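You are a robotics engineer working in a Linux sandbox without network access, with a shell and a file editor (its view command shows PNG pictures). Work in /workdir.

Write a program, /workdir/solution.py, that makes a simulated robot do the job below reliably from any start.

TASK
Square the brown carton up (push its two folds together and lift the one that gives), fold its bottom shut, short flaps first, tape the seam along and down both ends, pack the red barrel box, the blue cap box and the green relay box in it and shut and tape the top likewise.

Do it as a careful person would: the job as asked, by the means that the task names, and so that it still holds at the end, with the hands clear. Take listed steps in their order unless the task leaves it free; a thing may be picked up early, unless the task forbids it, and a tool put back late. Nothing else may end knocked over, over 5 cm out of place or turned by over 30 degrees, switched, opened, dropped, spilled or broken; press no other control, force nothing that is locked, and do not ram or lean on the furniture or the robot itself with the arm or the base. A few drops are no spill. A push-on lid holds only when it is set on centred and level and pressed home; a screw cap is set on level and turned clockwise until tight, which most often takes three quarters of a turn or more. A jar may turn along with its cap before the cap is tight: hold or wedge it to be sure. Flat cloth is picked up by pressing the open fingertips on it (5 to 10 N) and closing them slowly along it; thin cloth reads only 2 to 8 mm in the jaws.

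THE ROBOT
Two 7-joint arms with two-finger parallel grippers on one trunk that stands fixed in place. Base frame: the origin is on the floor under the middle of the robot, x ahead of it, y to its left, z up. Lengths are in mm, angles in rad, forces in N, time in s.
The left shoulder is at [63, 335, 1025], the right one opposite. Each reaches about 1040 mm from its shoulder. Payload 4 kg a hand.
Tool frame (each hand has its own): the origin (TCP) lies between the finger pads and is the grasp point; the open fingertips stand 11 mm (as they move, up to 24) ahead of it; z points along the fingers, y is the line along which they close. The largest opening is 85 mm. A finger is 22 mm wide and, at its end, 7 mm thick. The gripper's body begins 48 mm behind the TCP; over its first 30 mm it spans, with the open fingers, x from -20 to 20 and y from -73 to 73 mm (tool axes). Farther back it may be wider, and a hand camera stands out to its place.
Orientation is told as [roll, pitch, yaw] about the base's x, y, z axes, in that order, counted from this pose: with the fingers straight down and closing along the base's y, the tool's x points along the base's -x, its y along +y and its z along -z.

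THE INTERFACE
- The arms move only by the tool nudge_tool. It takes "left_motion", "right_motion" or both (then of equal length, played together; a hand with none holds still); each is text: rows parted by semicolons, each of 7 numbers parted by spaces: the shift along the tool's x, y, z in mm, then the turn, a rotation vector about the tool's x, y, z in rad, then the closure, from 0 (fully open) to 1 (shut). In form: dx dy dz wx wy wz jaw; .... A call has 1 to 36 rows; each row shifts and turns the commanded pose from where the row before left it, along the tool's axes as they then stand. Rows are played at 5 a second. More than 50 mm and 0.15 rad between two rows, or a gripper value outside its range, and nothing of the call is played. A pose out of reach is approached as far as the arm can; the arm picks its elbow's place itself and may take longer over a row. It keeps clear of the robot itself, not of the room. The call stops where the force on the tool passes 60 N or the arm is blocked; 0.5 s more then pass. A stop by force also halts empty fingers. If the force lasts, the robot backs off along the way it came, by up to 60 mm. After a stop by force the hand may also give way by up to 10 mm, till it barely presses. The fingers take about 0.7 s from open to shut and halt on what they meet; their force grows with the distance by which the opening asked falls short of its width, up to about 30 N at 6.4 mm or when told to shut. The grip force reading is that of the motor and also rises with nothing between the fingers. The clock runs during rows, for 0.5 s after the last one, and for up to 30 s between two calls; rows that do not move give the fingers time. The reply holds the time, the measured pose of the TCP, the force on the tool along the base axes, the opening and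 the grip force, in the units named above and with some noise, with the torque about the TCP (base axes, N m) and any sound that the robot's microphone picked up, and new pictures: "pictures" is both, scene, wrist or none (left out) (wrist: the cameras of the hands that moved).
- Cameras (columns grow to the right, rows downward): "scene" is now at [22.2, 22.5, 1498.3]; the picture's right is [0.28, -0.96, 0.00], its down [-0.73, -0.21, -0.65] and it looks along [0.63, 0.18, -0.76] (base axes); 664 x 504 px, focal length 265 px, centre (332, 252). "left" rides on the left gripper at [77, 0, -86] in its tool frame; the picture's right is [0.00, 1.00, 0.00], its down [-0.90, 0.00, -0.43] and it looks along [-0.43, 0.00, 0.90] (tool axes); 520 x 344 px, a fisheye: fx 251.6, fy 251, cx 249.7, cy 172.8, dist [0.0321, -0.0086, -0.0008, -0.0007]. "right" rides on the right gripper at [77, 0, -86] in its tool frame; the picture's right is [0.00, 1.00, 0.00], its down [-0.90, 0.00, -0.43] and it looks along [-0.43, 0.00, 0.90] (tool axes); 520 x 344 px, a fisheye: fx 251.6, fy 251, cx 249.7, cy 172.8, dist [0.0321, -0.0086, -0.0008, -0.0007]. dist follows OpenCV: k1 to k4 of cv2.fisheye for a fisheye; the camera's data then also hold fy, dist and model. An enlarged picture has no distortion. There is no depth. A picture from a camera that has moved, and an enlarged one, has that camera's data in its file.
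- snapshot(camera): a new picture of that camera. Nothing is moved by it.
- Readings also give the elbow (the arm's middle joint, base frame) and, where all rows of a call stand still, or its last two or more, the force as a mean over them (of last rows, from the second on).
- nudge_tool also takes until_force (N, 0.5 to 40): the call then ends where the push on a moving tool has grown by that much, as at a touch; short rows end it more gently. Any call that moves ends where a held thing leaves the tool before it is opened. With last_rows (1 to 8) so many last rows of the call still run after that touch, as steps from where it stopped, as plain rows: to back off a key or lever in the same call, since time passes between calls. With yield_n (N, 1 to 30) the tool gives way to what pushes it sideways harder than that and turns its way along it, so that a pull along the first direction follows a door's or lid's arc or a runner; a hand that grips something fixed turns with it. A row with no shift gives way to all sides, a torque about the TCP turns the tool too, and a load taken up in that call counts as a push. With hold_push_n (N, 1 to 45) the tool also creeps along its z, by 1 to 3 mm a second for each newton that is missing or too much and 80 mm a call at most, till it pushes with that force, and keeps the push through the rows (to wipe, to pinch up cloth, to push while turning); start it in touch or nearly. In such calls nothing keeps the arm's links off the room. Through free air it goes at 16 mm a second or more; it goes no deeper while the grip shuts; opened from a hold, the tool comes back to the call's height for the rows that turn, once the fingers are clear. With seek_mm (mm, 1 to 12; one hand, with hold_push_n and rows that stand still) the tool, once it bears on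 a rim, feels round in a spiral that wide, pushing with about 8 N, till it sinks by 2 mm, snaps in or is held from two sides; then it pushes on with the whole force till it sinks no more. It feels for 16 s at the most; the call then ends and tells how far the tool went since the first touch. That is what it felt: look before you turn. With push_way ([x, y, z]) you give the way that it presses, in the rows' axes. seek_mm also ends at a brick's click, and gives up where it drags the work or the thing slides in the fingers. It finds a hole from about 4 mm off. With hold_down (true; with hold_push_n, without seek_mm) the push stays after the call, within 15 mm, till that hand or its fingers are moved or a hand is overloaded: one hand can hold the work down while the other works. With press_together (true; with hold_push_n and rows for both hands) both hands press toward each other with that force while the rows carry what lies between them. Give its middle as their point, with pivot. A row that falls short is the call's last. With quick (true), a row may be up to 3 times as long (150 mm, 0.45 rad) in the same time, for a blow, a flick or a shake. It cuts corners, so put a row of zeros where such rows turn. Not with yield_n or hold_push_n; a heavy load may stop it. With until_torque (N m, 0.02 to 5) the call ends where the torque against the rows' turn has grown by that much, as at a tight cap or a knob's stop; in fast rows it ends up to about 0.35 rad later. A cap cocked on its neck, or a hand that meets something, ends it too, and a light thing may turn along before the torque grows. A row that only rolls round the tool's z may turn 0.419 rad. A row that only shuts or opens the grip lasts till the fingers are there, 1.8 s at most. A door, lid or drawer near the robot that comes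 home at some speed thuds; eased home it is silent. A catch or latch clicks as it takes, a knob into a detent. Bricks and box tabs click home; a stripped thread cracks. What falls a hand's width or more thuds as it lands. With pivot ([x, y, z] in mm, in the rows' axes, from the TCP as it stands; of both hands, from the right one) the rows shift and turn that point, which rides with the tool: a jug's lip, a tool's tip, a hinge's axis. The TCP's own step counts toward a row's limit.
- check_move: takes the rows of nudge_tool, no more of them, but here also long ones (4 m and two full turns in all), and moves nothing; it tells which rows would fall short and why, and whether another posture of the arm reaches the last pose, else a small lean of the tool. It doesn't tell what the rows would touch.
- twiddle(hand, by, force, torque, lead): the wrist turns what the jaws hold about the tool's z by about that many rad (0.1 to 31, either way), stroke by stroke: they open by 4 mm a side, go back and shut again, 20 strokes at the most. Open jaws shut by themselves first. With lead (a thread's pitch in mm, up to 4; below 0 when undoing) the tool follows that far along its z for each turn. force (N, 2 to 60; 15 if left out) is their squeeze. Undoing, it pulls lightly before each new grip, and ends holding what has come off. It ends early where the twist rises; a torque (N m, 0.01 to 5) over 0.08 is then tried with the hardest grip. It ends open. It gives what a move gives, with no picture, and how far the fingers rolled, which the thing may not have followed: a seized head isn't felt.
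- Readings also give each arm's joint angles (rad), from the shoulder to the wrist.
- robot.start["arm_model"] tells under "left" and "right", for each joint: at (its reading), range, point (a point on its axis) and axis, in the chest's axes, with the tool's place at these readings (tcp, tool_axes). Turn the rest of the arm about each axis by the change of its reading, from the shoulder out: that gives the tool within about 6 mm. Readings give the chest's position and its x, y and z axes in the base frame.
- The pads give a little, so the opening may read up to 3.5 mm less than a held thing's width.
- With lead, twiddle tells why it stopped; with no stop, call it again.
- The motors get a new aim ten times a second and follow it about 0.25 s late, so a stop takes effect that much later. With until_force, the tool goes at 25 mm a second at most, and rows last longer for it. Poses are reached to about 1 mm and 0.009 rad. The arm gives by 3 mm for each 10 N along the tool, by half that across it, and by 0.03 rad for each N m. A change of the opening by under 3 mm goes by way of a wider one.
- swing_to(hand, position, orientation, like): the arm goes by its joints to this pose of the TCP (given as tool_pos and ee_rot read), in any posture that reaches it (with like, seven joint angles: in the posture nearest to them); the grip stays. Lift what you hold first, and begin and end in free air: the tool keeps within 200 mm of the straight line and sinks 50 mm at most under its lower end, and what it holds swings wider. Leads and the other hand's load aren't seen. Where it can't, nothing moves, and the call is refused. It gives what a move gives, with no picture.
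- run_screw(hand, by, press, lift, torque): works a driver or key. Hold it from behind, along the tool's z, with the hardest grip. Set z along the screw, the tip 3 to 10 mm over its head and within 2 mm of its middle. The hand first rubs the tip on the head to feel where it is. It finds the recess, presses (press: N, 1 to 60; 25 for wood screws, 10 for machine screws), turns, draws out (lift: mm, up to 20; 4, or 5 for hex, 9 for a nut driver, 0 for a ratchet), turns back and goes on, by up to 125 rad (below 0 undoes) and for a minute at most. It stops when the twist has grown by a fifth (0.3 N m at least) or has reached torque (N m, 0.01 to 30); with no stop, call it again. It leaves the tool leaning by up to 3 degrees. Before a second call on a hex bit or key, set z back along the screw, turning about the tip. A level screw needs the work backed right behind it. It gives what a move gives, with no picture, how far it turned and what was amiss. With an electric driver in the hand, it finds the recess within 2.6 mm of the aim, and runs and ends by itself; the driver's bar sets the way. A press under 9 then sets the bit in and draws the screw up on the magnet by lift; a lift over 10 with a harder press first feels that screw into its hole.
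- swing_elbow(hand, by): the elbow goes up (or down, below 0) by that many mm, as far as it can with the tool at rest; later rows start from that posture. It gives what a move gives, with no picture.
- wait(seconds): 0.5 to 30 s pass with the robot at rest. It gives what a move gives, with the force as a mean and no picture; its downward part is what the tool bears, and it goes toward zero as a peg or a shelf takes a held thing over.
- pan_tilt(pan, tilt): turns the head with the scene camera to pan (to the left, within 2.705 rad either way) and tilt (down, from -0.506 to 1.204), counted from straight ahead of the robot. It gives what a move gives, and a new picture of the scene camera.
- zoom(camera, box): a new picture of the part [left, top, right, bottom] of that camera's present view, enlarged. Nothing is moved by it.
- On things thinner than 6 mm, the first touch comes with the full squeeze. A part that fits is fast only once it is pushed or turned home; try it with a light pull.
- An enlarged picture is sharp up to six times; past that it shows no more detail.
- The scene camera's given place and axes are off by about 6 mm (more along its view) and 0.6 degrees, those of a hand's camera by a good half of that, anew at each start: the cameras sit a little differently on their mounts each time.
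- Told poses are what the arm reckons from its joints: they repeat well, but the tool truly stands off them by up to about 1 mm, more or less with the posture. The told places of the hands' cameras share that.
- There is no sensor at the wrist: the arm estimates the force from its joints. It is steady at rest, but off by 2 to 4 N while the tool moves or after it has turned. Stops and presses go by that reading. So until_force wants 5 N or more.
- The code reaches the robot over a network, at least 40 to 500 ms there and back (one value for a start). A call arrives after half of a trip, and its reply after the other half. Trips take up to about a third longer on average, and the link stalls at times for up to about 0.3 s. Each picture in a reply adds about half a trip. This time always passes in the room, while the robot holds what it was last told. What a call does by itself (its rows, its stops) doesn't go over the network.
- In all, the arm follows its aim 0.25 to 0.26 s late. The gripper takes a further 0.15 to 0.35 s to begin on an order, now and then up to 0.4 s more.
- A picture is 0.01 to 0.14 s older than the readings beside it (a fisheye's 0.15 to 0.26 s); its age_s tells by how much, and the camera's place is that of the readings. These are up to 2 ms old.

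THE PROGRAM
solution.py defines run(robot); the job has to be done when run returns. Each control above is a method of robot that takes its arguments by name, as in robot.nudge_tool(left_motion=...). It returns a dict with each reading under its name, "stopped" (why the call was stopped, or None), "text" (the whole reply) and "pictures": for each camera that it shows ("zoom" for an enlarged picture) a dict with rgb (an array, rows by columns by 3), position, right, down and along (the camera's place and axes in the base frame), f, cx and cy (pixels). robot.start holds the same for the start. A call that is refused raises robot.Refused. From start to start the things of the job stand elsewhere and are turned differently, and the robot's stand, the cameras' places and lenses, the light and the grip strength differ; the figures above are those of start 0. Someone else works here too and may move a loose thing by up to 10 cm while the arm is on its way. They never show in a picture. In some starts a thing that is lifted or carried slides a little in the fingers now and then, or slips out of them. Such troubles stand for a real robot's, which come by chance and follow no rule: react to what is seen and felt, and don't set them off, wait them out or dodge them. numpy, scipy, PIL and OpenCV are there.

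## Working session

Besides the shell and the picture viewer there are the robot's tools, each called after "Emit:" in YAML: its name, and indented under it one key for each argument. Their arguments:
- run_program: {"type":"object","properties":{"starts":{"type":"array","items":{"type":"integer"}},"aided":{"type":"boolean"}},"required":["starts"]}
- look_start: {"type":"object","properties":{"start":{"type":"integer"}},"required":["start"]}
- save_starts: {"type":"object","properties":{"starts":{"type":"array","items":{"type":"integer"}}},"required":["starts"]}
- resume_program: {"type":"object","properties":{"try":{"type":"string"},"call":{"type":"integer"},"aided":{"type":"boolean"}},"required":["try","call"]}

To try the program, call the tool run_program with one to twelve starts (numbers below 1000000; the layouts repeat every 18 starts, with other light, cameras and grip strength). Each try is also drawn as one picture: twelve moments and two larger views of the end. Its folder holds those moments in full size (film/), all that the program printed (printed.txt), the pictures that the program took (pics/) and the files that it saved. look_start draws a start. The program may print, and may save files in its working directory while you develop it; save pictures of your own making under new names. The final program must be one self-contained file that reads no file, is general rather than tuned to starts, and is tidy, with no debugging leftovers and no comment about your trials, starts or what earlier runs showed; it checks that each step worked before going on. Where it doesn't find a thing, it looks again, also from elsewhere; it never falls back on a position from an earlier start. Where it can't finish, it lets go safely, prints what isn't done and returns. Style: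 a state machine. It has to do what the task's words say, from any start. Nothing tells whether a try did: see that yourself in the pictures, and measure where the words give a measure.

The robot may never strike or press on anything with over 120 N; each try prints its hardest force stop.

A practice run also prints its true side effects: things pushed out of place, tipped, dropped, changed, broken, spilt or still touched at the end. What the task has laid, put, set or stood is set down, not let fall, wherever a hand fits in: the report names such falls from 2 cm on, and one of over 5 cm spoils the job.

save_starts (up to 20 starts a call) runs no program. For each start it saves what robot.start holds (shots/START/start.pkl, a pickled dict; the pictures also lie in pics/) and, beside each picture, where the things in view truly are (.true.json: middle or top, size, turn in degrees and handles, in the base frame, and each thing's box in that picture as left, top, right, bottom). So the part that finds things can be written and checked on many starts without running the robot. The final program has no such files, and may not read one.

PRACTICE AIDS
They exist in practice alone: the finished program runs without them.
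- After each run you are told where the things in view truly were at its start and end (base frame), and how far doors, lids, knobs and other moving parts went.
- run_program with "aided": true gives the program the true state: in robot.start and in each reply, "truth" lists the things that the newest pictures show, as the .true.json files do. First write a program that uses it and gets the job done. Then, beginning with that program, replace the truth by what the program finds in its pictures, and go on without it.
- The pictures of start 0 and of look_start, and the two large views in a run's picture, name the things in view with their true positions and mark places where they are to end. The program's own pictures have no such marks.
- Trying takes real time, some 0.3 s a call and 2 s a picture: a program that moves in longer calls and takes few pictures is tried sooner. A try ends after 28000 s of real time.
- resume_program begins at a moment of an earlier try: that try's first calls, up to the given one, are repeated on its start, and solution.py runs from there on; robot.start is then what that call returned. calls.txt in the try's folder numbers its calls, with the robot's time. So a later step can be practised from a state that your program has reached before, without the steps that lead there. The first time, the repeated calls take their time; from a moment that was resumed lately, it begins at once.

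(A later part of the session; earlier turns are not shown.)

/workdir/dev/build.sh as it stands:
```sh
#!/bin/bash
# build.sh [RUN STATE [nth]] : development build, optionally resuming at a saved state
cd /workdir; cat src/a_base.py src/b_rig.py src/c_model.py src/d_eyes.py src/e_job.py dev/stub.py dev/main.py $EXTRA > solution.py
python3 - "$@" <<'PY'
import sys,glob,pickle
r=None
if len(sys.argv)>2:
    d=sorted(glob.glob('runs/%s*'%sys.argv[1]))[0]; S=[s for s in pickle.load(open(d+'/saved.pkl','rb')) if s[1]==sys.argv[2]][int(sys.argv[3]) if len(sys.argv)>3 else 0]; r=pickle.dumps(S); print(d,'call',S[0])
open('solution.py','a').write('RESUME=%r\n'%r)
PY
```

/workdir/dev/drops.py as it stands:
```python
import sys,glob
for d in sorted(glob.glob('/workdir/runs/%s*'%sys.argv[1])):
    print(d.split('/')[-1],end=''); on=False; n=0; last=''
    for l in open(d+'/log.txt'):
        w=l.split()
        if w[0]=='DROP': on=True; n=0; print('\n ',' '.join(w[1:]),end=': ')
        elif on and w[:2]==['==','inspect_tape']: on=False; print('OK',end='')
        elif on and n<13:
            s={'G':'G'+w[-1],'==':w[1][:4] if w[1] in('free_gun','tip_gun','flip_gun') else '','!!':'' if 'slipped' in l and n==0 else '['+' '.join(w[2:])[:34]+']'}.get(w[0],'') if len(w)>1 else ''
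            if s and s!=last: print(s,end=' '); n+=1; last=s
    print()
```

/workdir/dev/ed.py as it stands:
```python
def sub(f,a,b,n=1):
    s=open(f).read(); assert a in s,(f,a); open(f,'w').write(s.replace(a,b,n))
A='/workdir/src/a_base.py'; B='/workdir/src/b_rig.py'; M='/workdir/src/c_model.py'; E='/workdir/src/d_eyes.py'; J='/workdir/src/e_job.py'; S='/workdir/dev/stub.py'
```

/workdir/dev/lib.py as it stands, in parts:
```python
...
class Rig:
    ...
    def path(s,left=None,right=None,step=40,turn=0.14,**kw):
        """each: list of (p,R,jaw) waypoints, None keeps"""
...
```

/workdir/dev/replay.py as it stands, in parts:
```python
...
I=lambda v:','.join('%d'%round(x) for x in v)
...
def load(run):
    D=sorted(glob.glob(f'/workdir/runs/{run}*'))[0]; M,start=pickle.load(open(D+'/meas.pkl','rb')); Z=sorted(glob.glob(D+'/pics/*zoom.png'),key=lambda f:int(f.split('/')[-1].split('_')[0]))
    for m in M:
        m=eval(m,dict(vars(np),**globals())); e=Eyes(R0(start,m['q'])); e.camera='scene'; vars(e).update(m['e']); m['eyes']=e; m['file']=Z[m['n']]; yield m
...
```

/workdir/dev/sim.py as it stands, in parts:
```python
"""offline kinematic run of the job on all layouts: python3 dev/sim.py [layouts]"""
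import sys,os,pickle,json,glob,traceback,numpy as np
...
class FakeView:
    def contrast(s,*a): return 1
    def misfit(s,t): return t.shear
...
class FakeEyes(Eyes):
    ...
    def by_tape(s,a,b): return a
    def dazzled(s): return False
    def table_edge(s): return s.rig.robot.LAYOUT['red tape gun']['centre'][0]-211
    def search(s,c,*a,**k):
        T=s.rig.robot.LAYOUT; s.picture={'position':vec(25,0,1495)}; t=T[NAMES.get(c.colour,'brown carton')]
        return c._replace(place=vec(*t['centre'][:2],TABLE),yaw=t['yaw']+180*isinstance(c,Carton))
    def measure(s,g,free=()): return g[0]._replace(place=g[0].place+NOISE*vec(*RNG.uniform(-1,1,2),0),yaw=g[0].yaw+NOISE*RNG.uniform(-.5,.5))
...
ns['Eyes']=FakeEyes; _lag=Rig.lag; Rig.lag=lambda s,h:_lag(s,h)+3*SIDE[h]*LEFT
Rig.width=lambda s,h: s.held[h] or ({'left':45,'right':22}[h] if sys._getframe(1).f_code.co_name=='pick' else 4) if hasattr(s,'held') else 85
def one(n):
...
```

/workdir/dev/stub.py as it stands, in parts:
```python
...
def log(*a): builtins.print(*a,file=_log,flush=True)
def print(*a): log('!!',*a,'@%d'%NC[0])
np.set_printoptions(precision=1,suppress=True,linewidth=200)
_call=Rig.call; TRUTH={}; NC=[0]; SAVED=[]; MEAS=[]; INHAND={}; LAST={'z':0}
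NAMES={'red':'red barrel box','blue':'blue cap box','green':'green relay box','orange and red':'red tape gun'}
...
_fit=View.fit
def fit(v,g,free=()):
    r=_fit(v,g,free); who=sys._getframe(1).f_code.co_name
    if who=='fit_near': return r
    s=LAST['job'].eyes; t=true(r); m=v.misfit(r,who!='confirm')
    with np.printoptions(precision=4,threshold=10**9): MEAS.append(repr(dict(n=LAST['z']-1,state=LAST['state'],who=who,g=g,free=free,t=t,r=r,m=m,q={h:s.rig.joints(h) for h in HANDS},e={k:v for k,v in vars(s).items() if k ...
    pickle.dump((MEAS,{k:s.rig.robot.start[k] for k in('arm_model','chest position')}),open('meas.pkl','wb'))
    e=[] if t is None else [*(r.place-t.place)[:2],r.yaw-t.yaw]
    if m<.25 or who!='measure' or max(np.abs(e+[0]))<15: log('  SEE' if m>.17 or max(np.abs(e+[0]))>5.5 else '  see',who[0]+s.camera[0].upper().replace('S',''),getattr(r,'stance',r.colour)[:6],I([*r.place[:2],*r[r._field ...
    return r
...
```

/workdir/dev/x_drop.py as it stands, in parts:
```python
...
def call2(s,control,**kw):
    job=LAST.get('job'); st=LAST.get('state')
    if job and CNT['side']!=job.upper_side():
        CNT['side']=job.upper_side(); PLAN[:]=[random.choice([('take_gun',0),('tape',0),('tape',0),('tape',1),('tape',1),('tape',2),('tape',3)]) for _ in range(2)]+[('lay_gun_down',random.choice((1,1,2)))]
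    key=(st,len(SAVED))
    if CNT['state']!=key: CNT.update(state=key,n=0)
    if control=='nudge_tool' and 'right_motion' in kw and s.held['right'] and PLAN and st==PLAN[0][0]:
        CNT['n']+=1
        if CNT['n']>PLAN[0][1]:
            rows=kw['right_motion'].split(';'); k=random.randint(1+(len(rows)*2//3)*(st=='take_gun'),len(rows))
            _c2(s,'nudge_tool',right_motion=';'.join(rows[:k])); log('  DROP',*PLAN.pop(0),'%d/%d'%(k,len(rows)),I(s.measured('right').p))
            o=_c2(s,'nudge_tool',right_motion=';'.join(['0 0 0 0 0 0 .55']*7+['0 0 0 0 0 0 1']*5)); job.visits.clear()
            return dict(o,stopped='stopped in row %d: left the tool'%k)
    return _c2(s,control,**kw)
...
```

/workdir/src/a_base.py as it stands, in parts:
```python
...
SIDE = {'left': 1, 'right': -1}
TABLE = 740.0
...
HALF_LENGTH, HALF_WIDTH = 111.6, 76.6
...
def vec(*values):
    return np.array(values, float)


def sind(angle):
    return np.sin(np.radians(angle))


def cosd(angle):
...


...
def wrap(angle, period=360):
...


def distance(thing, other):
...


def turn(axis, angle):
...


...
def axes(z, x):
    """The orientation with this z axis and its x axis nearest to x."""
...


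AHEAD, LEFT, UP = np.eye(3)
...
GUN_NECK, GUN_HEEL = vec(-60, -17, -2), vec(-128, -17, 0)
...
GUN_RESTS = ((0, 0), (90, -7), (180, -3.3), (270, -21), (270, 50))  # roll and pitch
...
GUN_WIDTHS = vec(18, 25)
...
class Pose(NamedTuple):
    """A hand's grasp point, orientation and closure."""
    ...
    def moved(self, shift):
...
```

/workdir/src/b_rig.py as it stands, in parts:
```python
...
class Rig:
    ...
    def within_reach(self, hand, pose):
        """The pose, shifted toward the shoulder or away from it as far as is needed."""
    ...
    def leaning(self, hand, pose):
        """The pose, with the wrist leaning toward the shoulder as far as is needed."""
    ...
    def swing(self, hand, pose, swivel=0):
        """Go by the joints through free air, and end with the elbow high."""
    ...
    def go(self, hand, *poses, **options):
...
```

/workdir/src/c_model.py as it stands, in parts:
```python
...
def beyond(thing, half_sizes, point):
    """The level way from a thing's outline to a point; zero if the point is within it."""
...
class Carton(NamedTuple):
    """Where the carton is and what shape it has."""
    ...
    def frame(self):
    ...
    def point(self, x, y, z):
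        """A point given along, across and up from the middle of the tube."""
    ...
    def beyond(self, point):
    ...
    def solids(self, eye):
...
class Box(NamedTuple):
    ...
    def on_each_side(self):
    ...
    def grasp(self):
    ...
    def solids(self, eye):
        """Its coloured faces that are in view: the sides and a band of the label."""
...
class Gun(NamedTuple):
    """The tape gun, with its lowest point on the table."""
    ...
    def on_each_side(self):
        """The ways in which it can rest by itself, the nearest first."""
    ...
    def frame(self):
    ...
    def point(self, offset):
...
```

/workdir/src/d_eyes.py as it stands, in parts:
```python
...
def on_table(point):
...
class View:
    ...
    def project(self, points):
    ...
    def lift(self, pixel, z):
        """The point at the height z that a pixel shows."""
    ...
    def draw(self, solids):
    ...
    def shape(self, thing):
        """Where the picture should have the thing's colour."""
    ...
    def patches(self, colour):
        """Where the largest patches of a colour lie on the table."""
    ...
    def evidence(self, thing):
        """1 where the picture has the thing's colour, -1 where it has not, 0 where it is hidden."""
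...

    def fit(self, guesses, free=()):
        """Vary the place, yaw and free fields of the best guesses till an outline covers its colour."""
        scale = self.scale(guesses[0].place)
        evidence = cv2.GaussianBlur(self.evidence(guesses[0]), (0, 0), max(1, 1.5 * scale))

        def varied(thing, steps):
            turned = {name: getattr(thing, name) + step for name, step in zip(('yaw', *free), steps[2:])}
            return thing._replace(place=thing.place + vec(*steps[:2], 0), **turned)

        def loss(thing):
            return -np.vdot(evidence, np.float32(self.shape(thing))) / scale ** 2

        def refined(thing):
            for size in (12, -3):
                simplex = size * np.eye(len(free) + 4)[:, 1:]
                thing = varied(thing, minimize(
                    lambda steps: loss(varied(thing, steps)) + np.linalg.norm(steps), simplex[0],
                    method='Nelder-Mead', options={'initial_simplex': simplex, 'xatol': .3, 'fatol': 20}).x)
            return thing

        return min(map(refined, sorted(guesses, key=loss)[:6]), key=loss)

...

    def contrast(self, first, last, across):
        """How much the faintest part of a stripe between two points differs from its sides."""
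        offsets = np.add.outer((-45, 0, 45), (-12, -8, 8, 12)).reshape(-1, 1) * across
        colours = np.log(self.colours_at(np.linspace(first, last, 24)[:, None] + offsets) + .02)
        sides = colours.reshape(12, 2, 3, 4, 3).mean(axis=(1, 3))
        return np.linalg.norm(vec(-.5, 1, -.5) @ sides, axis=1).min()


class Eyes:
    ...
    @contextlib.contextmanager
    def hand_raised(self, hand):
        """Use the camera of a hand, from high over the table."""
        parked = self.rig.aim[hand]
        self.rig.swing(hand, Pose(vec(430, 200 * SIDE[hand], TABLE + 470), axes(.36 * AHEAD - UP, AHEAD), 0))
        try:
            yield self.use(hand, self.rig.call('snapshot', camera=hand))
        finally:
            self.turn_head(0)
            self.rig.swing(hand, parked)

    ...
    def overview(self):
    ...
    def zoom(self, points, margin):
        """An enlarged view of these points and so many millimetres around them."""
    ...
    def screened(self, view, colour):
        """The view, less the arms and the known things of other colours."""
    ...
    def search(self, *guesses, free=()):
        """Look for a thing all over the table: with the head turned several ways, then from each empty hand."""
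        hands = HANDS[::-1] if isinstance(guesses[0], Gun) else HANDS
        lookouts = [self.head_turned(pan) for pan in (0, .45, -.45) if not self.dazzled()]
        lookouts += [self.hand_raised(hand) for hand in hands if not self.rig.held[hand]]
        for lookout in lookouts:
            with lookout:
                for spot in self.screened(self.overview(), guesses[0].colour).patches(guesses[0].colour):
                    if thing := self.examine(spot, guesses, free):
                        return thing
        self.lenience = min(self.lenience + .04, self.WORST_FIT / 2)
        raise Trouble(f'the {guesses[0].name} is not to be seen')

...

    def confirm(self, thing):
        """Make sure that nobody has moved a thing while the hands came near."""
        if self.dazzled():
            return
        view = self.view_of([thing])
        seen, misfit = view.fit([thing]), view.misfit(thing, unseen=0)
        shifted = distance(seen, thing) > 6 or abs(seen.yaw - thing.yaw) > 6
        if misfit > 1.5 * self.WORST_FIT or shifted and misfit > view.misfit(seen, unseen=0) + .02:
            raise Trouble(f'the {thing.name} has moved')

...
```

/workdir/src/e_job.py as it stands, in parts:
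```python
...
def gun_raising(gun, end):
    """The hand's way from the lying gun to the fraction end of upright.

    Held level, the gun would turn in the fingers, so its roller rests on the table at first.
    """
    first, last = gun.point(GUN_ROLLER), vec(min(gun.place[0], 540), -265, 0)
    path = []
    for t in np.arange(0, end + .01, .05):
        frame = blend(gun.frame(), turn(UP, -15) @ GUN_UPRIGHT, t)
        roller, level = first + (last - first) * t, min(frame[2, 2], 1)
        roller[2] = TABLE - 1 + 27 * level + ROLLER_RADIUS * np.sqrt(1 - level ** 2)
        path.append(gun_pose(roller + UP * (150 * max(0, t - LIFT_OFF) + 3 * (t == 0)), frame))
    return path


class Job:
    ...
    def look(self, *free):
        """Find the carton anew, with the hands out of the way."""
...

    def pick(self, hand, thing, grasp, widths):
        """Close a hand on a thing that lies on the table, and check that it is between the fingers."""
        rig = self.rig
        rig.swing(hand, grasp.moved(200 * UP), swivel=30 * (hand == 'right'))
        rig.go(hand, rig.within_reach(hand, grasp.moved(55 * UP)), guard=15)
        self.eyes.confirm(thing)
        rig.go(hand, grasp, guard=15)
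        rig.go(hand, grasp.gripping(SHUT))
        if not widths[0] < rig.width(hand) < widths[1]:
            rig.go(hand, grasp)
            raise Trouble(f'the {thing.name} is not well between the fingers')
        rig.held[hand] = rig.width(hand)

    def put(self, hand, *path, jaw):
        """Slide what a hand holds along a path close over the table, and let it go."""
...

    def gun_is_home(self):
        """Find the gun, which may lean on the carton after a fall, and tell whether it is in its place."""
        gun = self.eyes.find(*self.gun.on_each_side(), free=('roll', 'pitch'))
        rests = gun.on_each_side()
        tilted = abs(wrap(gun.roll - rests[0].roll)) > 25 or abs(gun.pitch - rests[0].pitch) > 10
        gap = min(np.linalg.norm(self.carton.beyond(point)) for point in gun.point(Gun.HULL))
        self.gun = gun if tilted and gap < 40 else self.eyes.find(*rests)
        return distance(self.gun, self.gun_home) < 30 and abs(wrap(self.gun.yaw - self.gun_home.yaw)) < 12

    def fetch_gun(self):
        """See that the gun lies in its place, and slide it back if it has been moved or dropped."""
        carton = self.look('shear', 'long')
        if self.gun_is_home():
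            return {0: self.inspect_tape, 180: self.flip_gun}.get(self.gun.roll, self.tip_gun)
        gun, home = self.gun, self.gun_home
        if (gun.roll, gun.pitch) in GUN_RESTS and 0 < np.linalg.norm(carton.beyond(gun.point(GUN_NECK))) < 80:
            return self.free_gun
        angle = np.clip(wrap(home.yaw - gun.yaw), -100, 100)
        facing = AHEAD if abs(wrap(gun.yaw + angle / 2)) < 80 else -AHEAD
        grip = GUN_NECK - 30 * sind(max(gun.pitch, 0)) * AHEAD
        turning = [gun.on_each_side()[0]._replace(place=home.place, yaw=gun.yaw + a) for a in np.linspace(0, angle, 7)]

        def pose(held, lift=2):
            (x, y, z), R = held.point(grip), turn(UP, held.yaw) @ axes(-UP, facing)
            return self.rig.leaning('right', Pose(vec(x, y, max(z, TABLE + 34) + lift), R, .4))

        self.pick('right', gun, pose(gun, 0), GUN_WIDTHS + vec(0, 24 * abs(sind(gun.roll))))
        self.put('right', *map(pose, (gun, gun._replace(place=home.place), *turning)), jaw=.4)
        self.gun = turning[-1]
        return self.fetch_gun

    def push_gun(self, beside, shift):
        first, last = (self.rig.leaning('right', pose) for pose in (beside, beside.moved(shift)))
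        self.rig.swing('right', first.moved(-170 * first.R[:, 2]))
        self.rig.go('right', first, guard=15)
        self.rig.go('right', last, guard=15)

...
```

View /workdir/pics/m.png

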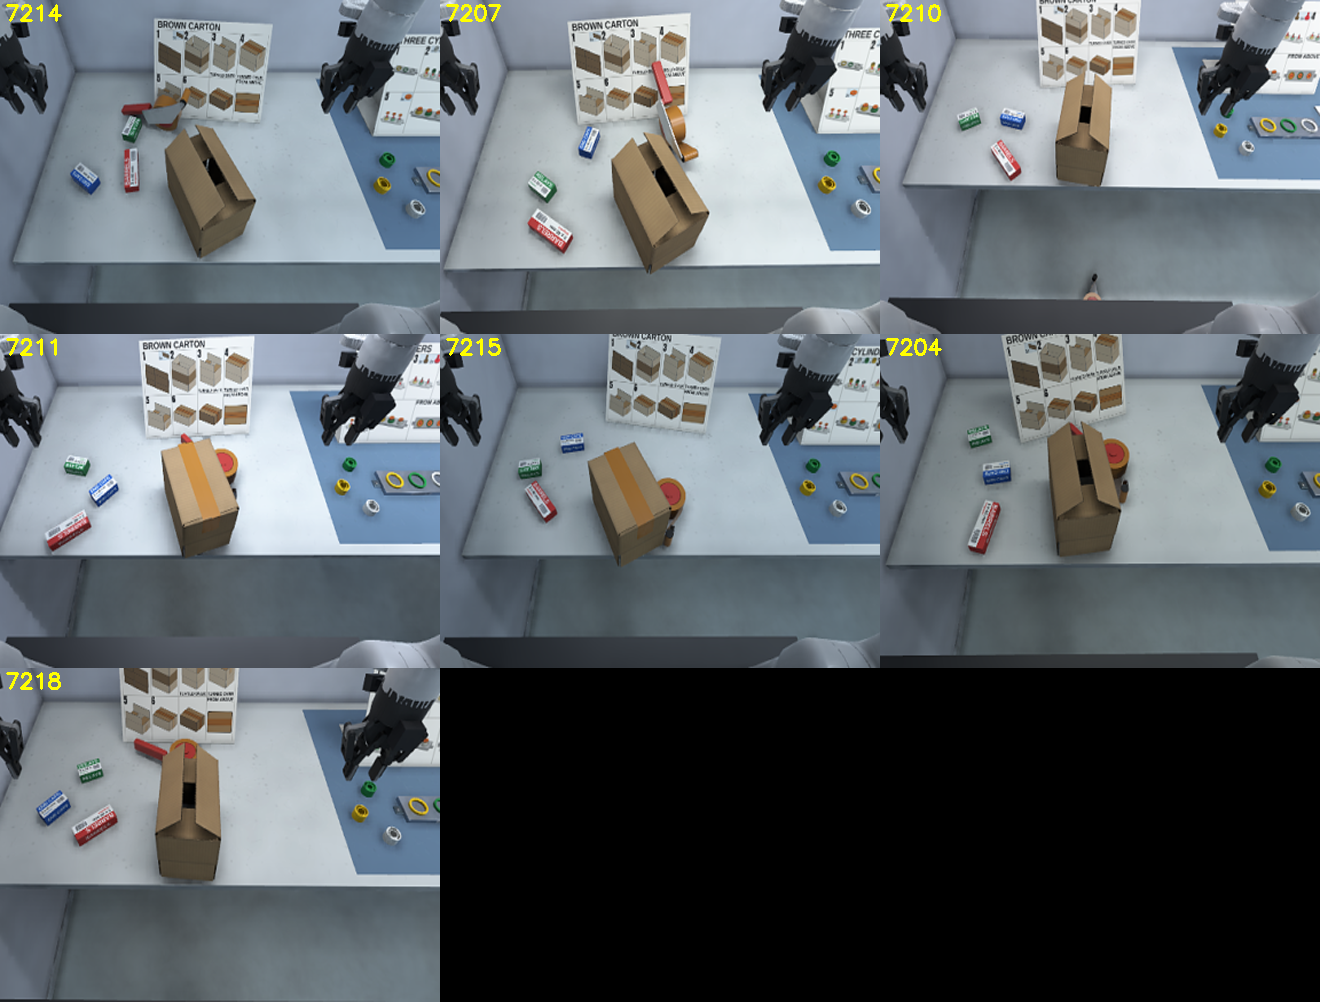

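```bash
cd /workdir; python3 dev/drops.py 096 | cut -c1-150; grep -n "fetch_gun.*pick" runs/101_start7207/trace.txt | head -6 | cut -c1-260; sed -n 1,107p src/d_eyes.py; sed -n '/^class Gun/,$p' src/c_model.py
```

```text
096_start0
  tape 1 2/14 627,-192,1150: [stopped (left hand): the held thin] G562,-180,198,277,54 [the tape gun is not well between t] G564,-180,200,277,54 [the 
096_start10
  tape 0 1/13 577,-277,997: [stopped (left hand): the held thin] G593,-285,166,270,-21 G656,-379,66,270,-21 G656,-380,10,270,-21 tip_ G664,-483,-10,0,
  tape 1 10/14 726,-156,1142: [stopped (right hand): the held thi] G667,-393,182,180,-3 G656,-382,81,180,-3 G656,-380,9,180,-3 flip G527,-397,25,0,0 O
  lay_gun_down 1 7/15 465,-230,1082: G659,-119,181,0,0 free [stopped in row 6 (right hand): the] G653,-131,178,0,0 free G654,-168,157,0,0 G657,-379,57
  tape 3 5/7 834,-133,951: 
  tape 0 1/3 835,-135,951: [the tape gun has slid in the finge] 
  lay_gun_down 1 4/15 728,-263,1029: G694,-266,180,270,-21 G654,-379,80,270,-21 G658,-380,9,270,-21 tip_ G664,-493,-18,0,0 OK
096_start2
  tape 0 10/13 603,-232,1114: [stopped (left hand): the held thin] G642,-145,-173,-1,-17 [stopped in row 2 (right hand): the] G672,-140,-145,0,0 free 
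  tape 2 4/5 744,-32,1098: G767,114,-113,0,0 G619,-333,-13,0,0 OK
  lay_gun_down 1 11/15 499,-226,1069: G608,-243,-142,180,-3 G608,-328,-43,180,-3 G610,-331,10,180,-3 flip G527,-349,26,0,0 OK
  tape 1 4/14 632,-172,1073: G605,-177,179,274,55 [the tape gun is not well between t] G605,-180,179,276,54 [the tape gun is not well between t] G605,
096_start28
  tape 2 1/5 770,-109,1128: G828,-303,133,180,-3 G665,-382,33,180,-3 G660,-384,10,180,-3 flip G518,-408,26,0,0 OK
  tape 0 3/12 587,-275,1026: [stopped (left hand): the held thin] G512,-250,-176,270,-21 G657,-385,-275,270,-21 G662,-383,-350,270,-21 tip_ G672,-486,
  lay_gun_down 1 4/15 424,-225,1094: [the tape gun is not to be seen @47] [the tape gun is not to be seen @51] [the tape gun is not to be seen @55] [t
096_start3
  tape 0 6/12 577,-260,1069: [stopped (left hand): the held thin] G615,-386,188,180,-3 G559,-432,88,180,-3 G557,-430,10,180,-3 flip G522,-449,25,0,0 O
  tape 0 10/12 580,-250,1124: [stopped (left hand): the held thin] G657,-309,207,180,-3 G558,-425,307,180,-3 G560,-429,370,180,-3 flip G519,-450,386,0
  lay_gun_down 1 5/16 386,-264,1090: G658,-188,536,0,0 G559,-426,436,0,0 OK
  tape 1 13/14 657,-79,1064: G743,-61,534,-21,24 G557,-435,435,0,0 OK
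  tape 1 6/14 613,-173,1071: [the tape gun has slid in the finge] 
  lay_gun_down 2 3/4 540,-262,966: G606,-415,12,0,0 OK
096_start46
  tape 0 11/12 628,-275,1138: G696,-354,187,180,-3 G655,-385,86,180,-3 G655,-382,10,180,-3 flip G527,-400,25,0,0 OK
  tape 0 3/12 587,-275,1026: [stopped (left hand): the held thin] [the tape gun is not to be seen @36] [the tape gun is not to be seen @40] [the tape 
096_start7
  tape 1 14/14 549,-8,1138: G684,212,-107,270,-21 [stopped in row 1 (right hand): the] G684,212,-107,270,-21 [stopped in row 1 (right hand): the] G683
096_start8
  tape 0 11/13 552,-209,1126: [stopped (left hand): the held thin] G647,-251,-143,180,-3 G501,-325,-43,180,-3 G507,-329,9,180,-3 flip G526,-345,25,0,0
  take_gun 0 30/36 518,-243,958: [the tape gun has slid in the finge] 
  lay_gun_down 2 13/26 456,-257,858: G515,-264,-8,0,0 OK
  tape 2 2/5 624,0,1044: 
  tape 0 4/4 653,5,1034: [the tape gun has slid in the finge] 
  lay_gun_down 1 2/12 633,-168,1068: G757,-137,191,270,-21 G506,-339,290,270,-21 G505,-329,369,270,-21 tip_ G511,-432,327,0,0 OK
167:241 swing_t fetch_gun:17/pick:3 t611 l p430,350,1090 q0,14,6,157,0,144,6 F2,-3,0 w42| r p640,-150,1102 q20,86,-54,40,44,192,20 F0,-1,-1 w43| C331,-23,864 y-154 t90 Bb=53 Fb=53  
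168:242 nudge_t fetch_gun:17/pick:3 t613 l p430,350,1090 q0,14,6,157,0,144,6 F2,-2,0 w42| r p640,-150,1102 q20,86,-54,40,44,192,20 F0,-1,-1 w51| C331,-23,864 y-154 t90 Bb=53 Fb=53  
169:243 nudge_t fetch_gun:17/pick:4 t620 l p430,350,1090 q0,14,6,157,0,144,6 F2,-1,0 w42| r p680,-138,957 q14,97,-56,68,46,157,13 F1,0,0 w51| C331,-23,864 y-154 t90 Bb=53 Fb=53  
170:245 nudge_t fetch_gun:17/pick:6 t624 l p430,350,1090 q0,14,6,157,0,144,6 F2,-2,0 w42| r p679,-138,901 q12,100,-55,81,46,142,10 F-1,0,2 w51| C331,-23,864 y-154 t90 Bb=53 Fb=53  
171:246 nudge_t fetch_gun:17/pick:7 t626 l p430,350,1090 q0,14,6,157,0,144,6 F2,-2,0 w42| r p679,-138,902 q12,100,-55,81,46,142,10 F-1,0,3 w0| C331,-23,864 y-154 t90 Bb=53 Fb=53  
172:247 nudge_t fetch_gun:17/pick:9 t628 l p430,350,1090 q0,14,6,157,0,144,6 F2,-2,-1 w42| r p679,-138,902 q12,100,-55,81,46,142,10 F-1,0,3 w51| C331,-23,864 y-154 t90 Bb=53 Fb=53  


def disc(radius):
    return cv2.getStructuringElement(cv2.MORPH_ELLIPSE, (2 * round(radius) + 1,) * 2)


def outlines_of(mask):
    return cv2.findContours(mask, cv2.RETR_EXTERNAL, cv2.CHAIN_APPROX_SIMPLE)[0]


def bent(vectors, function):
    """The vectors with a function applied to their lengths."""
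    lengths = np.linalg.norm(vectors, axis=-1, keepdims=True) + 1e-9
    return vectors * function(lengths) / lengths


def on_table(point):
    return 180 < point[0] < 980 and -570 < point[1] < 620


def light_in(picture):
    """The colour in which a picture shows white things, and whether most of it is overexposed."""
    level = picture['rgb'].min(axis=2)
    return np.median(picture['rgb'][level >= np.percentile(level, 85)], axis=0), np.median(level) > 245


class View:
    """A picture, and what can be told from it."""

    # Middle and half width of the hue, and the least saturation.
    COLOURS = {'brown': (32, 18, .2), 'orange and red': (15, 32, .28),
               'red': (0, 16, .35), 'green': (130, 45, .25), 'blue': (222, 25, .45)}
    PALE_COLOURS = {'brown': (44, 28, .02), 'orange and red': (24, 42, .2),
                    'red': (0, 16, .2), 'green': (140, 45, .15), 'blue': (212, 35, .35)}

    def __init__(self, picture, light, offset):
        white, overexposed = light
        self.rgb = cv2.GaussianBlur(np.float32(picture['rgb'] / white), (0, 0), .8)
        self.colours = self.PALE_COLOURS if overexposed else self.COLOURS
        self.f, self.centre = picture['f'], vec(picture['cx'], picture['cy']) - .5
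        self.fisheye = picture.get('model') == 'fisheye'
        self.told = vec(*picture['position']), np.array([picture[k] for k in ('right', 'down', 'along')])
        self.correct(offset)
        self.clear = np.ones(self.rgb.shape[:2], np.uint8)  # where nothing else is in the way

    def correct(self, offset):
        """Shift and turn the camera from its told place."""
        position, R = self.told
        self.eye, self.R = position + offset[:3] @ R, turn(offset[3:], 1) @ R

    def project(self, points):
        local = (points - self.eye) @ self.R.T
        flat = local[..., :2] / np.maximum(local[..., 2:], 50)
        return self.centre + self.f * (bent(flat, np.arctan) if self.fisheye else flat)

    def lift(self, pixel, z):
        """The point at the height z that a pixel shows."""
        flat = (pixel - self.centre) / self.f
        ray = np.r_[bent(flat, np.tan) if self.fisheye else flat, 1] @ self.R
        return self.eye + ray * (z - self.eye[2]) / min(ray[2], -.05)

    def scale(self, point):
        """Pixels to the millimetre."""
        return self.f / max((point - self.eye) @ self.R[2], 150)

    def colours_at(self, points):
        pixels = np.float32(self.project(points))
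        return cv2.remap(self.rgb, pixels[..., 0], pixels[..., 1], cv2.INTER_LINEAR)

    def draw(self, solids):
        canvas = np.zeros_like(self.clear)
        for solid in solids:
            cv2.fillConvexPoly(canvas, cv2.convexHull(np.int32(self.project(solid) * 16)), 1, shift=4)
        return canvas

    def shape(self, thing):
        """Where the picture should have the thing's colour."""
        shape = self.draw(thing.solids(self.eye))
        if isinstance(thing, Gun) and (self.eye - thing.place) @ thing.frame() @ UP < -GUN_HALF_WIDTH:
            shape &= 1 - self.draw([thing.point(GUN_PLATE)])
        return shape

    def mask(self, colour):
        hue, saturation, value = cv2.split(cv2.cvtColor(self.rgb, cv2.COLOR_RGB2HSV))
        middle, half, least = self.colours[colour]
        return ((np.abs(wrap(hue - middle)) < half) & (saturation > least) & (value > .04)) * self.clear

    def patches(self, colour):
        """Where the largest patches of a colour lie on the table."""
        mask = cv2.morphologyEx(self.mask(colour), cv2.MORPH_CLOSE, disc(3))
        _, _, stats, middles = cv2.connectedComponentsWithStats(mask)
        spots = [self.lift(middles[k], TABLE + 30) for k in 1 + np.argsort(-stats[1:, cv2.CC_STAT_AREA])]
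        return list(filter(on_table, spots))[:4]

    def evidence(self, thing):
        """1 where the picture has the thing's colour, -1 where it has not, 0 where it is hidden."""
        mask = cv2.morphologyEx(self.mask(thing.colour), cv2.MORPH_CLOSE, disc(3 * self.scale(thing.place)))
        if isinstance(thing, Carton):
            cv2.drawContours(mask, outlines_of(mask), -1, 1, cv2.FILLED)
        return (2 * np.float32(mask) - 1) * self.clear

    def misfit(self, thing, unseen=1):
        """The share of a thing's outline that does not fit; unseen if it is all hidden."""
        evidence, scale = self.evidence(thing), self.scale(thing.place)
        inside = self.shape(thing)
        around, core = cv2.dilate(inside, disc(10 * scale)) - inside, cv2.erode(inside, disc(15 * scale))
        if isinstance(thing, Gun):  # its plate may show the colour of the roll
class Gun(NamedTuple):
    """The tape gun, with its lowest point on the table."""
    place: np.ndarray
    yaw: float
    roll: float = 0  # about its length, from lying hub up
    pitch: float = 0  # how far its handle is raised

    colour, name = 'orange and red', 'tape gun'
    # The roll, the strip of tape and the handle.
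    PARTS = (GUN_ROLL + [(ROLL_RADIUS * cosd(a), ROLL_RADIUS * sind(a), z)
                         for a in range(0, 360, 15) for z in (-27, 20)],
             np.array([(x, y, z) for x, y in ((65, 29), (145, -40), (141, -63)) for z in (-27, 20)]),
             corners((-152, -30), (-26, -8), (-17, 13)))
    HULL = np.vstack([*PARTS, GUN_PLATE])

    def on_each_side(self):
        """The ways in which it can rest by itself, the nearest first."""
        rests = sorted(GUN_RESTS, key=lambda rest: abs(wrap(rest[0] - self.roll)))
        return [Gun(self.place, self.yaw, *rest) for rest in rests]

    def frame(self):
        return Rotation.from_euler('ZYX', (self.yaw, self.pitch, self.roll), degrees=True).as_matrix()

    def point(self, offset):
        frame = self.frame()
        return self.place - UP * np.min(self.HULL @ frame[2]) + offset @ frame.T

    def solids(self, eye):
        return [self.point(part) for part in self.PARTS]
```

```bash
cd /workdir && for r in 101_start7214 096_start7; do grep -h "STOP\|AT " runs/$r/log.txt | head -2; grep "fetch_gun.*pick" runs/$r/trace.txt | head -4 | cut -c1-300; done; grep -h "!!" runs/101_start7204/log.txt | head -1; grep -A3 -h "DROP" runs/101_start7204/log.txt | head -5
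```

```text
  AT tape:20/go:1
  STOP 208 fetch_gun:17/pick:6 stopped in row 2 (right hand): the force on the tool changed
204 swing_t fetch_gun:17/pick:3 t475 l p430,350,1090 q-4,14,2,156,0,144,6 F3,0,-1 w43| r p684,138,983 q55,106,-50,43,47,134,-268 F0,2,-2 w42| C357,5,864 y-154 t90 Bb=53 Fb=53  
205 nudge_t fetch_gun:17/pick:3 t476 l p430,350,1090 q-4,14,2,156,0,144,6 F3,0,-1 w43| r p684,138,983 q55,106,-50,43,47,134,-268 F0,2,-2 w51| C357,5,864 y-154 t90 Bb=53 Fb=53  
206 nudge_t fetch_gun:17/pick:4 t482 l p430,350,1090 q-4,14,2,156,0,144,6 F2,0,-2 w43| r p712,160,838 q55,126,-49,45,51,113,-270 F0,-1,0 w51| C357,5,864 y-154 t90 Bb=53 Fb=53  
208 nudge_t fetch_gun:17/pick:6 t485 l p430,350,1090 q-5,14,2,156,0,144,6 F3,1,-2 w43| r p712,160,805 q56,131,-47,45,50,109,-270 F0,1,2 w51| C357,5,864 y-154 t90 Bb=53 Fb=53  stopped in row 2 (right hand): the force
  AT tape:20/go:1
  STOP 208 fetch_gun:16/pick:6 stopped in row 1 (right hand): the force on the tool changed
204 swing_t fetch_gun:16/pick:3 t485 l p430,350,1090 q-1,14,6,156,-1,144,6 F-1,-1,0 w43| r p684,257,984 q65,111,-54,44,56,105,-276 F1,-1,2 w43| C355,-1,864 y-154 t90 Fb=53  
205 nudge_t fetch_gun:16/pick:3 t486 l p430,350,1090 q-1,14,6,156,-1,144,6 F-1,0,-1 w43| r p684,257,983 q65,111,-54,44,56,105,-276 F1,0,2 w51| C355,-1,864 y-154 t90 Fb=53  
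206 nudge_t fetch_gun:16/pick:4 t492 l p430,350,1090 q-1,14,6,156,-1,144,6 F-1,0,-1 w43| r p700,273,838 q64,129,-52,52,62,81,-282 F1,2,-1 w51| C355,-1,864 y-154 t90 Fb=53  
208 nudge_t fetch_gun:16/pick:6 t494 l p430,350,1090 q-1,14,6,156,-1,144,6 F1,0,-1 w43| r p700,272,836 q65,130,-52,49,61,84,-281 F-2,-2,1 w51| C355,-1,864 y-154 t90 Fb=53  stopped in row 1 (right hand): the force
!! tape: the load slipped out of the right hand @182
  DROP tape 0 6/12 578,-261,1068
  THUD 182 tape:20
  AT tape:20/go:1
!! tape: the load slipped out of the right hand @182
```

```bash
cd /workdir && python3 - <<'EOF'
import sys; sys.path.insert(0,'dev')
from ed import *
s=open(E).read()
a=s.index("    def fit(self, guesses, free=()):"); b=s.index("    def contrast(self")
s=s[:a]+'''    def worth(self, thing):
        """The evidence for a thing, smoothed, in square millimetres for each pixel."""
        scale = self.scale(thing.place)
        return cv2.GaussianBlur(self.evidence(thing), (0, 0), max(1, 1.5 * scale)) / float(scale) ** 2

    def fit(self, guesses, free=(), other_views=()):
        """Vary the place, yaw and free fields of the best guesses till an outline covers its colour."""
        worths = {view: view.worth(guesses[0]) for view in (self, *other_views)}

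        def varied(thing, steps):
            turned = {name: getattr(thing, name) + step for name, step in zip(('yaw', *free), steps[2:])}
            return thing._replace(place=thing.place + vec(*steps[:2], 0), **turned)

        def loss(thing):
            return -sum(np.vdot(worth, np.float32(view.shape(thing))) for view, worth in worths.items())

        def refined(thing):
            for size in (12, -3):
                simplex = size * np.eye(len(free) + 4)[:, 1:]
                thing = varied(thing, minimize(
                    lambda steps: loss(varied(thing, steps)) + np.linalg.norm(steps), simplex[0],
                    method='Nelder-Mead', options={'initial_simplex': simplex, 'xatol': .3, 'fatol': 20}).x)
            return thing

        return min(map(refined, sorted(guesses, key=loss)[:6]), key=loss)

    def fit_near(self, spot, radius, guesses, free=(), other_views=()):
        """Fit the guesses, turned any way, to what has their colour within a radius of a spot."""
        def coarse(image):
            return cv2.resize(np.float32(image), None, fx=.25, fy=.25, interpolation=cv2.INTER_AREA)

        def shifted(thing):
            scores = cv2.filter2D(worth, -1, coarse(self.shape(thing)), anchor=anchor, borderType=cv2.BORDER_CONSTANT)
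            first, best = (self.lift(4 * vec(*pixel), spot[2]) for pixel in (anchor, cv2.minMaxLoc(scores)[3]))
            return thing._replace(place=thing.place + best - first)

        guesses = [guess._replace(place=vec(*spot[:2], guess.place[2])) for guess in guesses]
        ring = spot + radius * np.array([(cosd(a), sind(a), 0) for a in range(0, 360, 30)])
        worth = coarse(np.minimum(self.worth(guesses[0]), 1e3 * self.draw([ring])))
        anchor = np.int32(np.clip(self.project(spot) / 4, 0, vec(*worth.shape[::-1]) - 1)).tolist()
        turns = range(-75, 91, 15) if isinstance(guesses[0], Carton) else range(-170, 181, 10)
        turned = [guess._replace(yaw=guess.yaw + angle) for guess in guesses for angle in turns]
        return self.fit(list(map(shifted, turned)), free, other_views)

'''+s[b:]
open(E,'w').write(s)
sub(E,'''    def hand_raised(self, hand):
        """Use the camera of a hand, from high over the table."""
        parked = self.rig.aim[hand]
        self.rig.swing(hand, Pose(vec(430, 200 * SIDE[hand], TABLE + 470), axes(.36 * AHEAD - UP, AHEAD), 0))
''','''    def hand_raised(self, hand, point, lean):
        """Use the camera of a hand, from high over the table."""
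        parked = self.rig.aim[hand]
        self.rig.swing(hand, Pose(point, axes(lean * AHEAD - UP, AHEAD), 0))
''')
sub(E,'''        lookouts += [self.hand_raised(hand) for hand in hands if not self.rig.held[hand]]
''','''        lookouts += [self.hand_raised(hand, vec(430, 200 * SIDE[hand], TABLE + 470), .36)
                     for hand in hands if not self.rig.held[hand]]
''')
sub(E,'''    def confirm(self, thing):
''','''    def find_gun(self, gun):
        """Look for the gun where it should be, then wherever its colour shows and behind the carton."""
        rests, carton = gun.on_each_side(), self.known[Carton.colour]
        near = self.search(*rests) if self.dazzled() else self.measure(rests)
        if near and distance(near, gun) < 30 and abs(near.yaw - gun.yaw) < 30:
            return near
        behind = carton.place + carton.frame() @ vec(HALF_LENGTH + 120, 0, 30)
        for spot in (*self.screened(self.overview(), gun.colour).patches(gun.colour), behind):
            if fallen := self.look_down_on(spot, rests):
                self.known[gun.colour] = fallen
                return fallen
        return self.search(*rests)

    def look_down_on(self, spot, rests):
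        """The gun near a spot, or None. It may be tilted or partly hidden, so two cameras look at it."""
        def view():
            return self.screened(self.zoom(spot[None], 240), Gun.colour)

        scene = [] if self.dazzled() else [view()]
        with self.hand_raised(nearer_hand(spot), spot + vec(-70, 0, 310), .1):
            above = view()
        gun = above.fit_near(spot, 260, rests, ('roll', 'pitch'), scene)
        for rest in gun.on_each_side():
            if abs(wrap(rest.roll - gun.roll)) < 20 and abs(rest.pitch - gun.pitch) < 8:
                gun = above.fit([rest], other_views=scene)
        return gun if above.misfit(gun) < 1.3 * self.WORST_FIT + self.lenience and on_table(gun.place) else None

    def confirm(self, thing):
''')
sub(E,'''def light_in(picture):''','''def nearer_hand(point):
    return 'left' if point[1] > 80 else 'right'


def light_in(picture):''')
s=open(J).read()
a=s.index("    def gun_is_home(self):"); b=s.index("    def push_gun(self")
s=s[:a]+'''    def gun_is_home(self):
        """Find the gun, and tell whether it is in its place."""
        self.gun = self.eyes.find_gun(self.gun)
        return distance(self.gun, self.gun_home) < 30 and abs(wrap(self.gun.yaw - self.gun_home.yaw)) < 12

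    def fetch_gun(self):
        """See that the gun lies in its place, and slide it back if it has been moved or dropped."""
        carton = self.look('shear', 'long')
        if self.gun_is_home():
            return {0: self.inspect_tape, 180: self.flip_gun}.get(self.gun.roll, self.tip_gun)
        gun, goal, neck = self.gun, self.gun_home, self.gun.point(GUN_NECK)
        if (gun.roll, gun.pitch) in GUN_RESTS and 0 < np.linalg.norm(carton.beyond(neck)) < 80:
            return self.free_gun
        hand = nearer_hand(neck)
        if hand == 'left':  # it brings the gun to the middle of the table, where the right hand takes over
            way = goal.place - gun.place
            goal = gun._replace(place=gun.place - way * (neck[1] + 20) / way[1])
        angle = np.clip(wrap(goal.yaw - gun.yaw), -100, 100)
        facing = AHEAD if abs(wrap(gun.yaw + angle / 2)) < 80 else -AHEAD
        grip = GUN_NECK - 30 * sind(max(gun.pitch, 0)) * AHEAD
        turning = [gun.on_each_side()[0]._replace(place=goal.place, yaw=gun.yaw + a) for a in np.linspace(0, angle, 7)]

        def pose(held, lift=2):
            (x, y, z), R = held.point(grip), turn(UP, held.yaw) @ axes(-UP, facing)
            return self.rig.leaning(hand, Pose(vec(x, y, max(z, TABLE + 34) + lift), R, .4))

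        self.reach_for(hand, pose(gun, 0))
        self.grip(hand, gun, pose(gun, 0), GUN_WIDTHS + vec(0, 24 * abs(sind(gun.roll))))
        self.put(hand, *map(pose, (gun, gun._replace(place=goal.place), *turning)), jaw=.4)
        self.gun = turning[-1]
        return self.fetch_gun

'''+s[b:]
open(J,'w').write(s)
sub(J,'''    def pick(self, hand, thing, grasp, widths):
        """Close a hand on a thing that lies on the table, and check that it is between the fingers."""
        rig = self.rig
        rig.swing(hand, grasp.moved(200 * UP), swivel=30 * (hand == 'right'))
        rig.go(hand, rig.within_reach(hand, grasp.moved(55 * UP)), guard=15)
        self.eyes.confirm(thing)
''','''    def pick(self, hand, thing, grasp, widths):
        """Take hold of a thing that lies in full view, unless it is moved while the hand comes near."""
        self.reach_for(hand, grasp)
        self.eyes.confirm(thing)
        self.grip(hand, thing, grasp, widths)

    def reach_for(self, hand, grasp):
        self.rig.swing(hand, grasp.moved(200 * UP), swivel=30 * (hand == 'right'))
        self.rig.go(hand, self.rig.within_reach(hand, grasp.moved(55 * UP)), guard=15)

    def grip(self, hand, thing, grasp, widths):
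        """Close a hand on a thing that lies on the table, and check that it is between the fingers."""
        rig = self.rig
''')
sub(J,"vec(min(gun.place[0], 540), -265, 0)","vec(np.clip(540, gun.place[0] - 70, gun.place[0]), -265, 0)")
# dev stub
sub(S,'''def fit(v,g,free=()):
    r=_fit(v,g,free); who=sys._getframe(1).f_code.co_name
    if who=='fit_near': return r
''','''def fit(v,g,free=(),other_views=()):
    r=_fit(v,g,free,other_views); who=sys._getframe(1).f_code.co_name
    if who=='look_down_on' or who=='fit_near' and sys._getframe(2).f_code.co_name=='look_down_on':
        t=TRUTH.get('red tape gun'); log('  DOWN',I([*r.place[:2],wrap(r.yaw),*r[2:]]),*['m%.2f'%w.misfit(r) for w in (v,*other_views)],t and 't'+I([*t['centre'],t['yaw'],t.get('tilt') or 0]))
        if who=='fit_near': TWO.append(dict(views=[dict(vars(w),rgb=np.float16(w.rgb)) for w in (v,*other_views)],spot=sys._getframe(1).f_locals['spot'],r=tuple(r),t=t)); pickle.dump(TWO[-1],open('two%02d.pkl'%len(TWO),'wb'))
        return r
    if who=='fit_near': return r
''')
sub(S,"MEAS=[];","MEAS=[]; TWO=[];")
sub('dev/sim.py',"    def dazzled(s): return False\n","    def dazzled(s): return False\n    def find_gun(s,g): return g\n")
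EOF
python3 dev/sim.py 10 0 2; sed -n 1,40p dev/replay.py
```

```text
10 n11/5 FAIL take_gun Trouble('the tape gun is not well between the fingers') line [526, 214, 227] 
0 n11/4 FAIL take_gun Trouble('the tape gun is not well between the fingers') line [526, 214, 227] gap=13(survey:257)
2 n11/4 FAIL take_gun Trouble('the tape gun is not well between the fingers') line [526, 214, 227] gap=13(survey:257)
import sys,json,glob,pickle,numpy as np
from PIL import Image
for f in ('a_base','b_rig','c_model','d_eyes'): exec(open(f'/workdir/src/{f}.py').read())
I=lambda v:','.join('%d'%round(x) for x in v)
def pic(f):
    d=json.load(open(f[:-3]+'json')); d['rgb']=np.array(Image.open(f).convert('RGB')); return d
class R0:
    def __init__(s,start,q): s.arms={h:Arm(h,start) for h in HANDS}; s.joints=q.get; s.reply={'pictures':{}}
def load(run):
    D=sorted(glob.glob(f'/workdir/runs/{run}*'))[0]; M,start=pickle.load(open(D+'/meas.pkl','rb')); Z=sorted(glob.glob(D+'/pics/*zoom.png'),key=lambda f:int(f.split('/')[-1].split('_')[0]))
    for m in M:
        m=eval(m,dict(vars(np),**globals())); e=Eyes(R0(start,m['q'])); e.camera='scene'; vars(e).update(m['e']); m['eyes']=e; m['file']=Z[m['n']]; yield m
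def view(m): e=m['eyes']; return e.screened(View(pic(m['file']),(e.white,False) if hasattr(e,'white') and not isinstance(e.white,dict) else (e.white[e.camera],'2016' in m['file'] and e.camera=='scene') if hasattr(e,'white') else e.light[e.camera],e.offset*(e.camera=='scene')),m['g'][0].colour)
def overlay(m,v,thing):
    im=pic(m['file'])['rgb']; k=v.mask(thing.colour)>0; im[k]=im[k]*.7+(0,70,0); im[v.clear==0]=im[v.clear==0]*.6+(0,0,90)
    cv2.drawContours(im,cv2.findContours(v.draw(thing.solids(v.eye)),cv2.RETR_LIST,cv2.CHAIN_APPROX_NONE)[0],-1,(255,0,255),2); return im
def show(ims,cols=4,w=380):
    ims=[cv2.resize(i,(w,w*504//664),interpolation=cv2.INTER_AREA) for i in ims]; cols=min(cols,len(ims)); ims+=[0*ims[0]]*(-len(ims)%cols)
    Image.fromarray(np.vstack([np.hstack(ims[k:k+cols]) for k in range(0,len(ims),cols)])).save('/workdir/pics/m.png')
```

```bash
cd /workdir && sed -i "s/co_name=='pick'/co_name=='grip'/" dev/sim.py && python3 dev/sim.py 10 0 && cat > /tmp/t.py <<'EOF'
exec(open('/workdir/dev/replay.py').read())
import time,os
runs=[d.split('/')[-1] for d in sorted(glob.glob('/workdir/runs/*')) if os.path.exists(d+'/meas.pkl') and int(d.split('/')[-1][:3]) in (88,89,90,91,96,100,101)]
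def one(run):
    out=[]; Z=sorted(glob.glob(f'/workdir/runs/{run}/pics/*zoom.png'),key=lambda f:int(f.split('/')[-1].split('_')[0])); seen=set()
    for m in load(run):
        if m['state']!='survey': break
        r=m['r']
        if r.colour in seen or m['m']>.24: continue
        seen.add(r.colour); m['file']=Z[m['n']-1]; v=view(m); g=r._replace(place=TABLE*UP,yaw=90 if isinstance(r,Carton) else 0)
        radius=1.2*np.linalg.norm(np.vstack(g.solids(v.eye))-g.place,axis=1).max()+20; spot=v.lift(vec(*v.clear.shape[::-1])/2,TABLE+30)
        if np.linalg.norm(spot-r.place)>110: spot=r.place+vec(15,-15,30)
        t=time.time(); f=v.fit_near(spot,radius,[g]); out.append('%s %.0f/%.0f m%.2f'%(r.colour[:3],distance(f,r),wrap(f.yaw-r.yaw),v.misfit(f)))
    return run+' '+' | '.join(out)
import multiprocessing as mp
for r in mp.Pool(2).imap(one,runs): print(r)
EOF
time python3 /tmp/t.py
```

```text
10 n36/16  lim6r=0(lay_gun_down:590) gap=-2(fold_long:427)
0 n36/11  lim6r=0(lay_gun_down:590) gap=-2(fold_long:427) leaf=18(tape:555)
088_start2016 bro 1/-0 m0.04 | ora 1/-0 m0.17 | red 0/-0 m0.04 | blu 0/-0 m0.10 | gre 0/0 m0.09
089_start2016 
090_start2016 
091_start2016 
096_start0 bro 1/-0 m0.04 | ora 0/0 m0.09 | red 0/-0 m0.04 | blu 0/-0 m0.09 | gre 0/1 m0.09
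096_start10 bro 1/0 m0.08 | ora 1/-0 m0.08 | red 0/0 m0.07 | blu 0/0 m0.07 | gre 0/-0 m0.04
096_start2 bro 2/-0 m0.10 | ora 0/-0 m0.10 | red 0/0 m0.05 | blu 0/-1 m0.09 | gre 0/0 m0.07
096_start28 bro 0/-0 m0.04 | ora 0/-0 m0.08 | red 0/0 m0.12 | blu 0/0 m0.05 | gre 0/0 m0.04
096_start3 bro 1/-0 m0.07 | ora 1/-0 m0.13 | red 0/0 m0.11 | blu 0/0 m0.07 | gre 0/-0 m0.08
096_start46 bro 1/-0 m0.06 | ora 0/-0 m0.08 | red 0/0 m0.09 | blu 0/0 m0.07 | gre 0/0 m0.04
096_start7 bro 1/-0 m0.05 | ora 0/-0 m0.12 | red 0/-0 m0.05 | blu 0/0 m0.10 | gre 0/0 m0.10
096_start8 bro 1/-0 m0.05 | ora 1/-0 m0.10 | red 0/0 m0.04 | blu 0/-0 m0.10 | gre 0/-1 m0.07
100_start7201 bro 1/0 m0.09 | ora 0/0 m0.11 | red 0/0 m0.05 | blu 0/-0 m0.07 | gre 0/-1 m0.07
100_start7205 bro 1/-0 m0.06 | ora 0/-0 m0.11 | red 0/-0 m0.06 | blu 0/0 m0.08 | gre 0/-0 m0.11
100_start7207 bro 1/-0 m0.07 | ora 0/-0 m0.12 | red 0/0 m0.04 | blu 0/-0 m0.11 | gre 0/-0 m0.10
100_start7209 bro 1/-0 m0.05 | ora 0/-0 m0.12 | red 0/0 m0.05 | blu 0/1 m0.06 | gre 0/0 m0.07
100_start7210 bro 1/-0 m0.04 | ora 0/0 m0.09 | red 0/0 m0.09 | blu 0/-0 m0.09 | gre 0/-0 m0.06
100_start7214 bro 1/-0 m0.06 | ora 0/0 m0.11 | red 0/-0 m0.14 | blu 0/-0 m0.06 | gre 0/0 m0.08
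101_start7201 bro 0/0 m0.09 | ora 1/0 m0.11 | red 0/0 m0.05 | blu 0/-0 m0.07 | gre 0/-0 m0.07
101_start7204 bro 0/0 m0.04 | ora 0/-0 m0.11 | red 0/0 m0.05 | blu 0/0 m0.06 | gre 0/0 m0.09
101_start7207 bro 1/-0 m0.07 | ora 0/-0 m0.12 | red 0/-0 m0.05 | blu 1/-0 m0.12 | gre 0/0 m0.10
101_start7210 bro 1/-0 m0.04 | ora 0/-0 m0.09 | red 0/0 m0.09 | blu 0/-1 m0.09 | gre 0/-1 m0.06
101_start7211 bro 1/-0 m0.07 | ora 1/0 m0.17 | red 0/0 m0.06 | blu 0/0 m0.10 | gre 0/0 m0.08
101_start7214 bro 1/-0 m0.06 | ora 0/-0 m0.11 | red 0/-0 m0.13 | blu 0/-0 m0.06 | gre 0/-0 m0.08
101_start7215 bro 1/-0 m0.04 | ora 0/0 m0.10 | red 0/0 m0.10 | blu 0/-0 m0.10 | gre 0/0 m0.06
101_start7218 bro 1/-0 m0.06 | ora 0/0 m0.09 | red 0/0 m0.05 | blu 0/0 m0.10 | gre 0/0 m0.10
real	0m32.672s
user	0m53.077s
sys	0m0.651s
```

```bash
cd /workdir && python3 - <<'EOF'
s=open('dev/x_drop.py').read()
s=s.replace("[('take_gun',0),('tape',0),('tape',0),('tape',1),('tape',1),('tape',2),('tape',3)]) for _ in range(2)]+[('lay_gun_down',random.choice((1,1,2)))]","[('tape',0),('tape',0),('tape',1),('tape',1),('tape',2),('tape',2),('tape',3)]) for _ in range(4)]+[('lay_gun_down',1)]")
s+="Job.turn_over=lambda job: None\n"
open('dev/x_drop2.py','w').write(s)
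EOF
EXTRA=dev/x_drop2.py dev/build.sh
```

```text
(no output)
```

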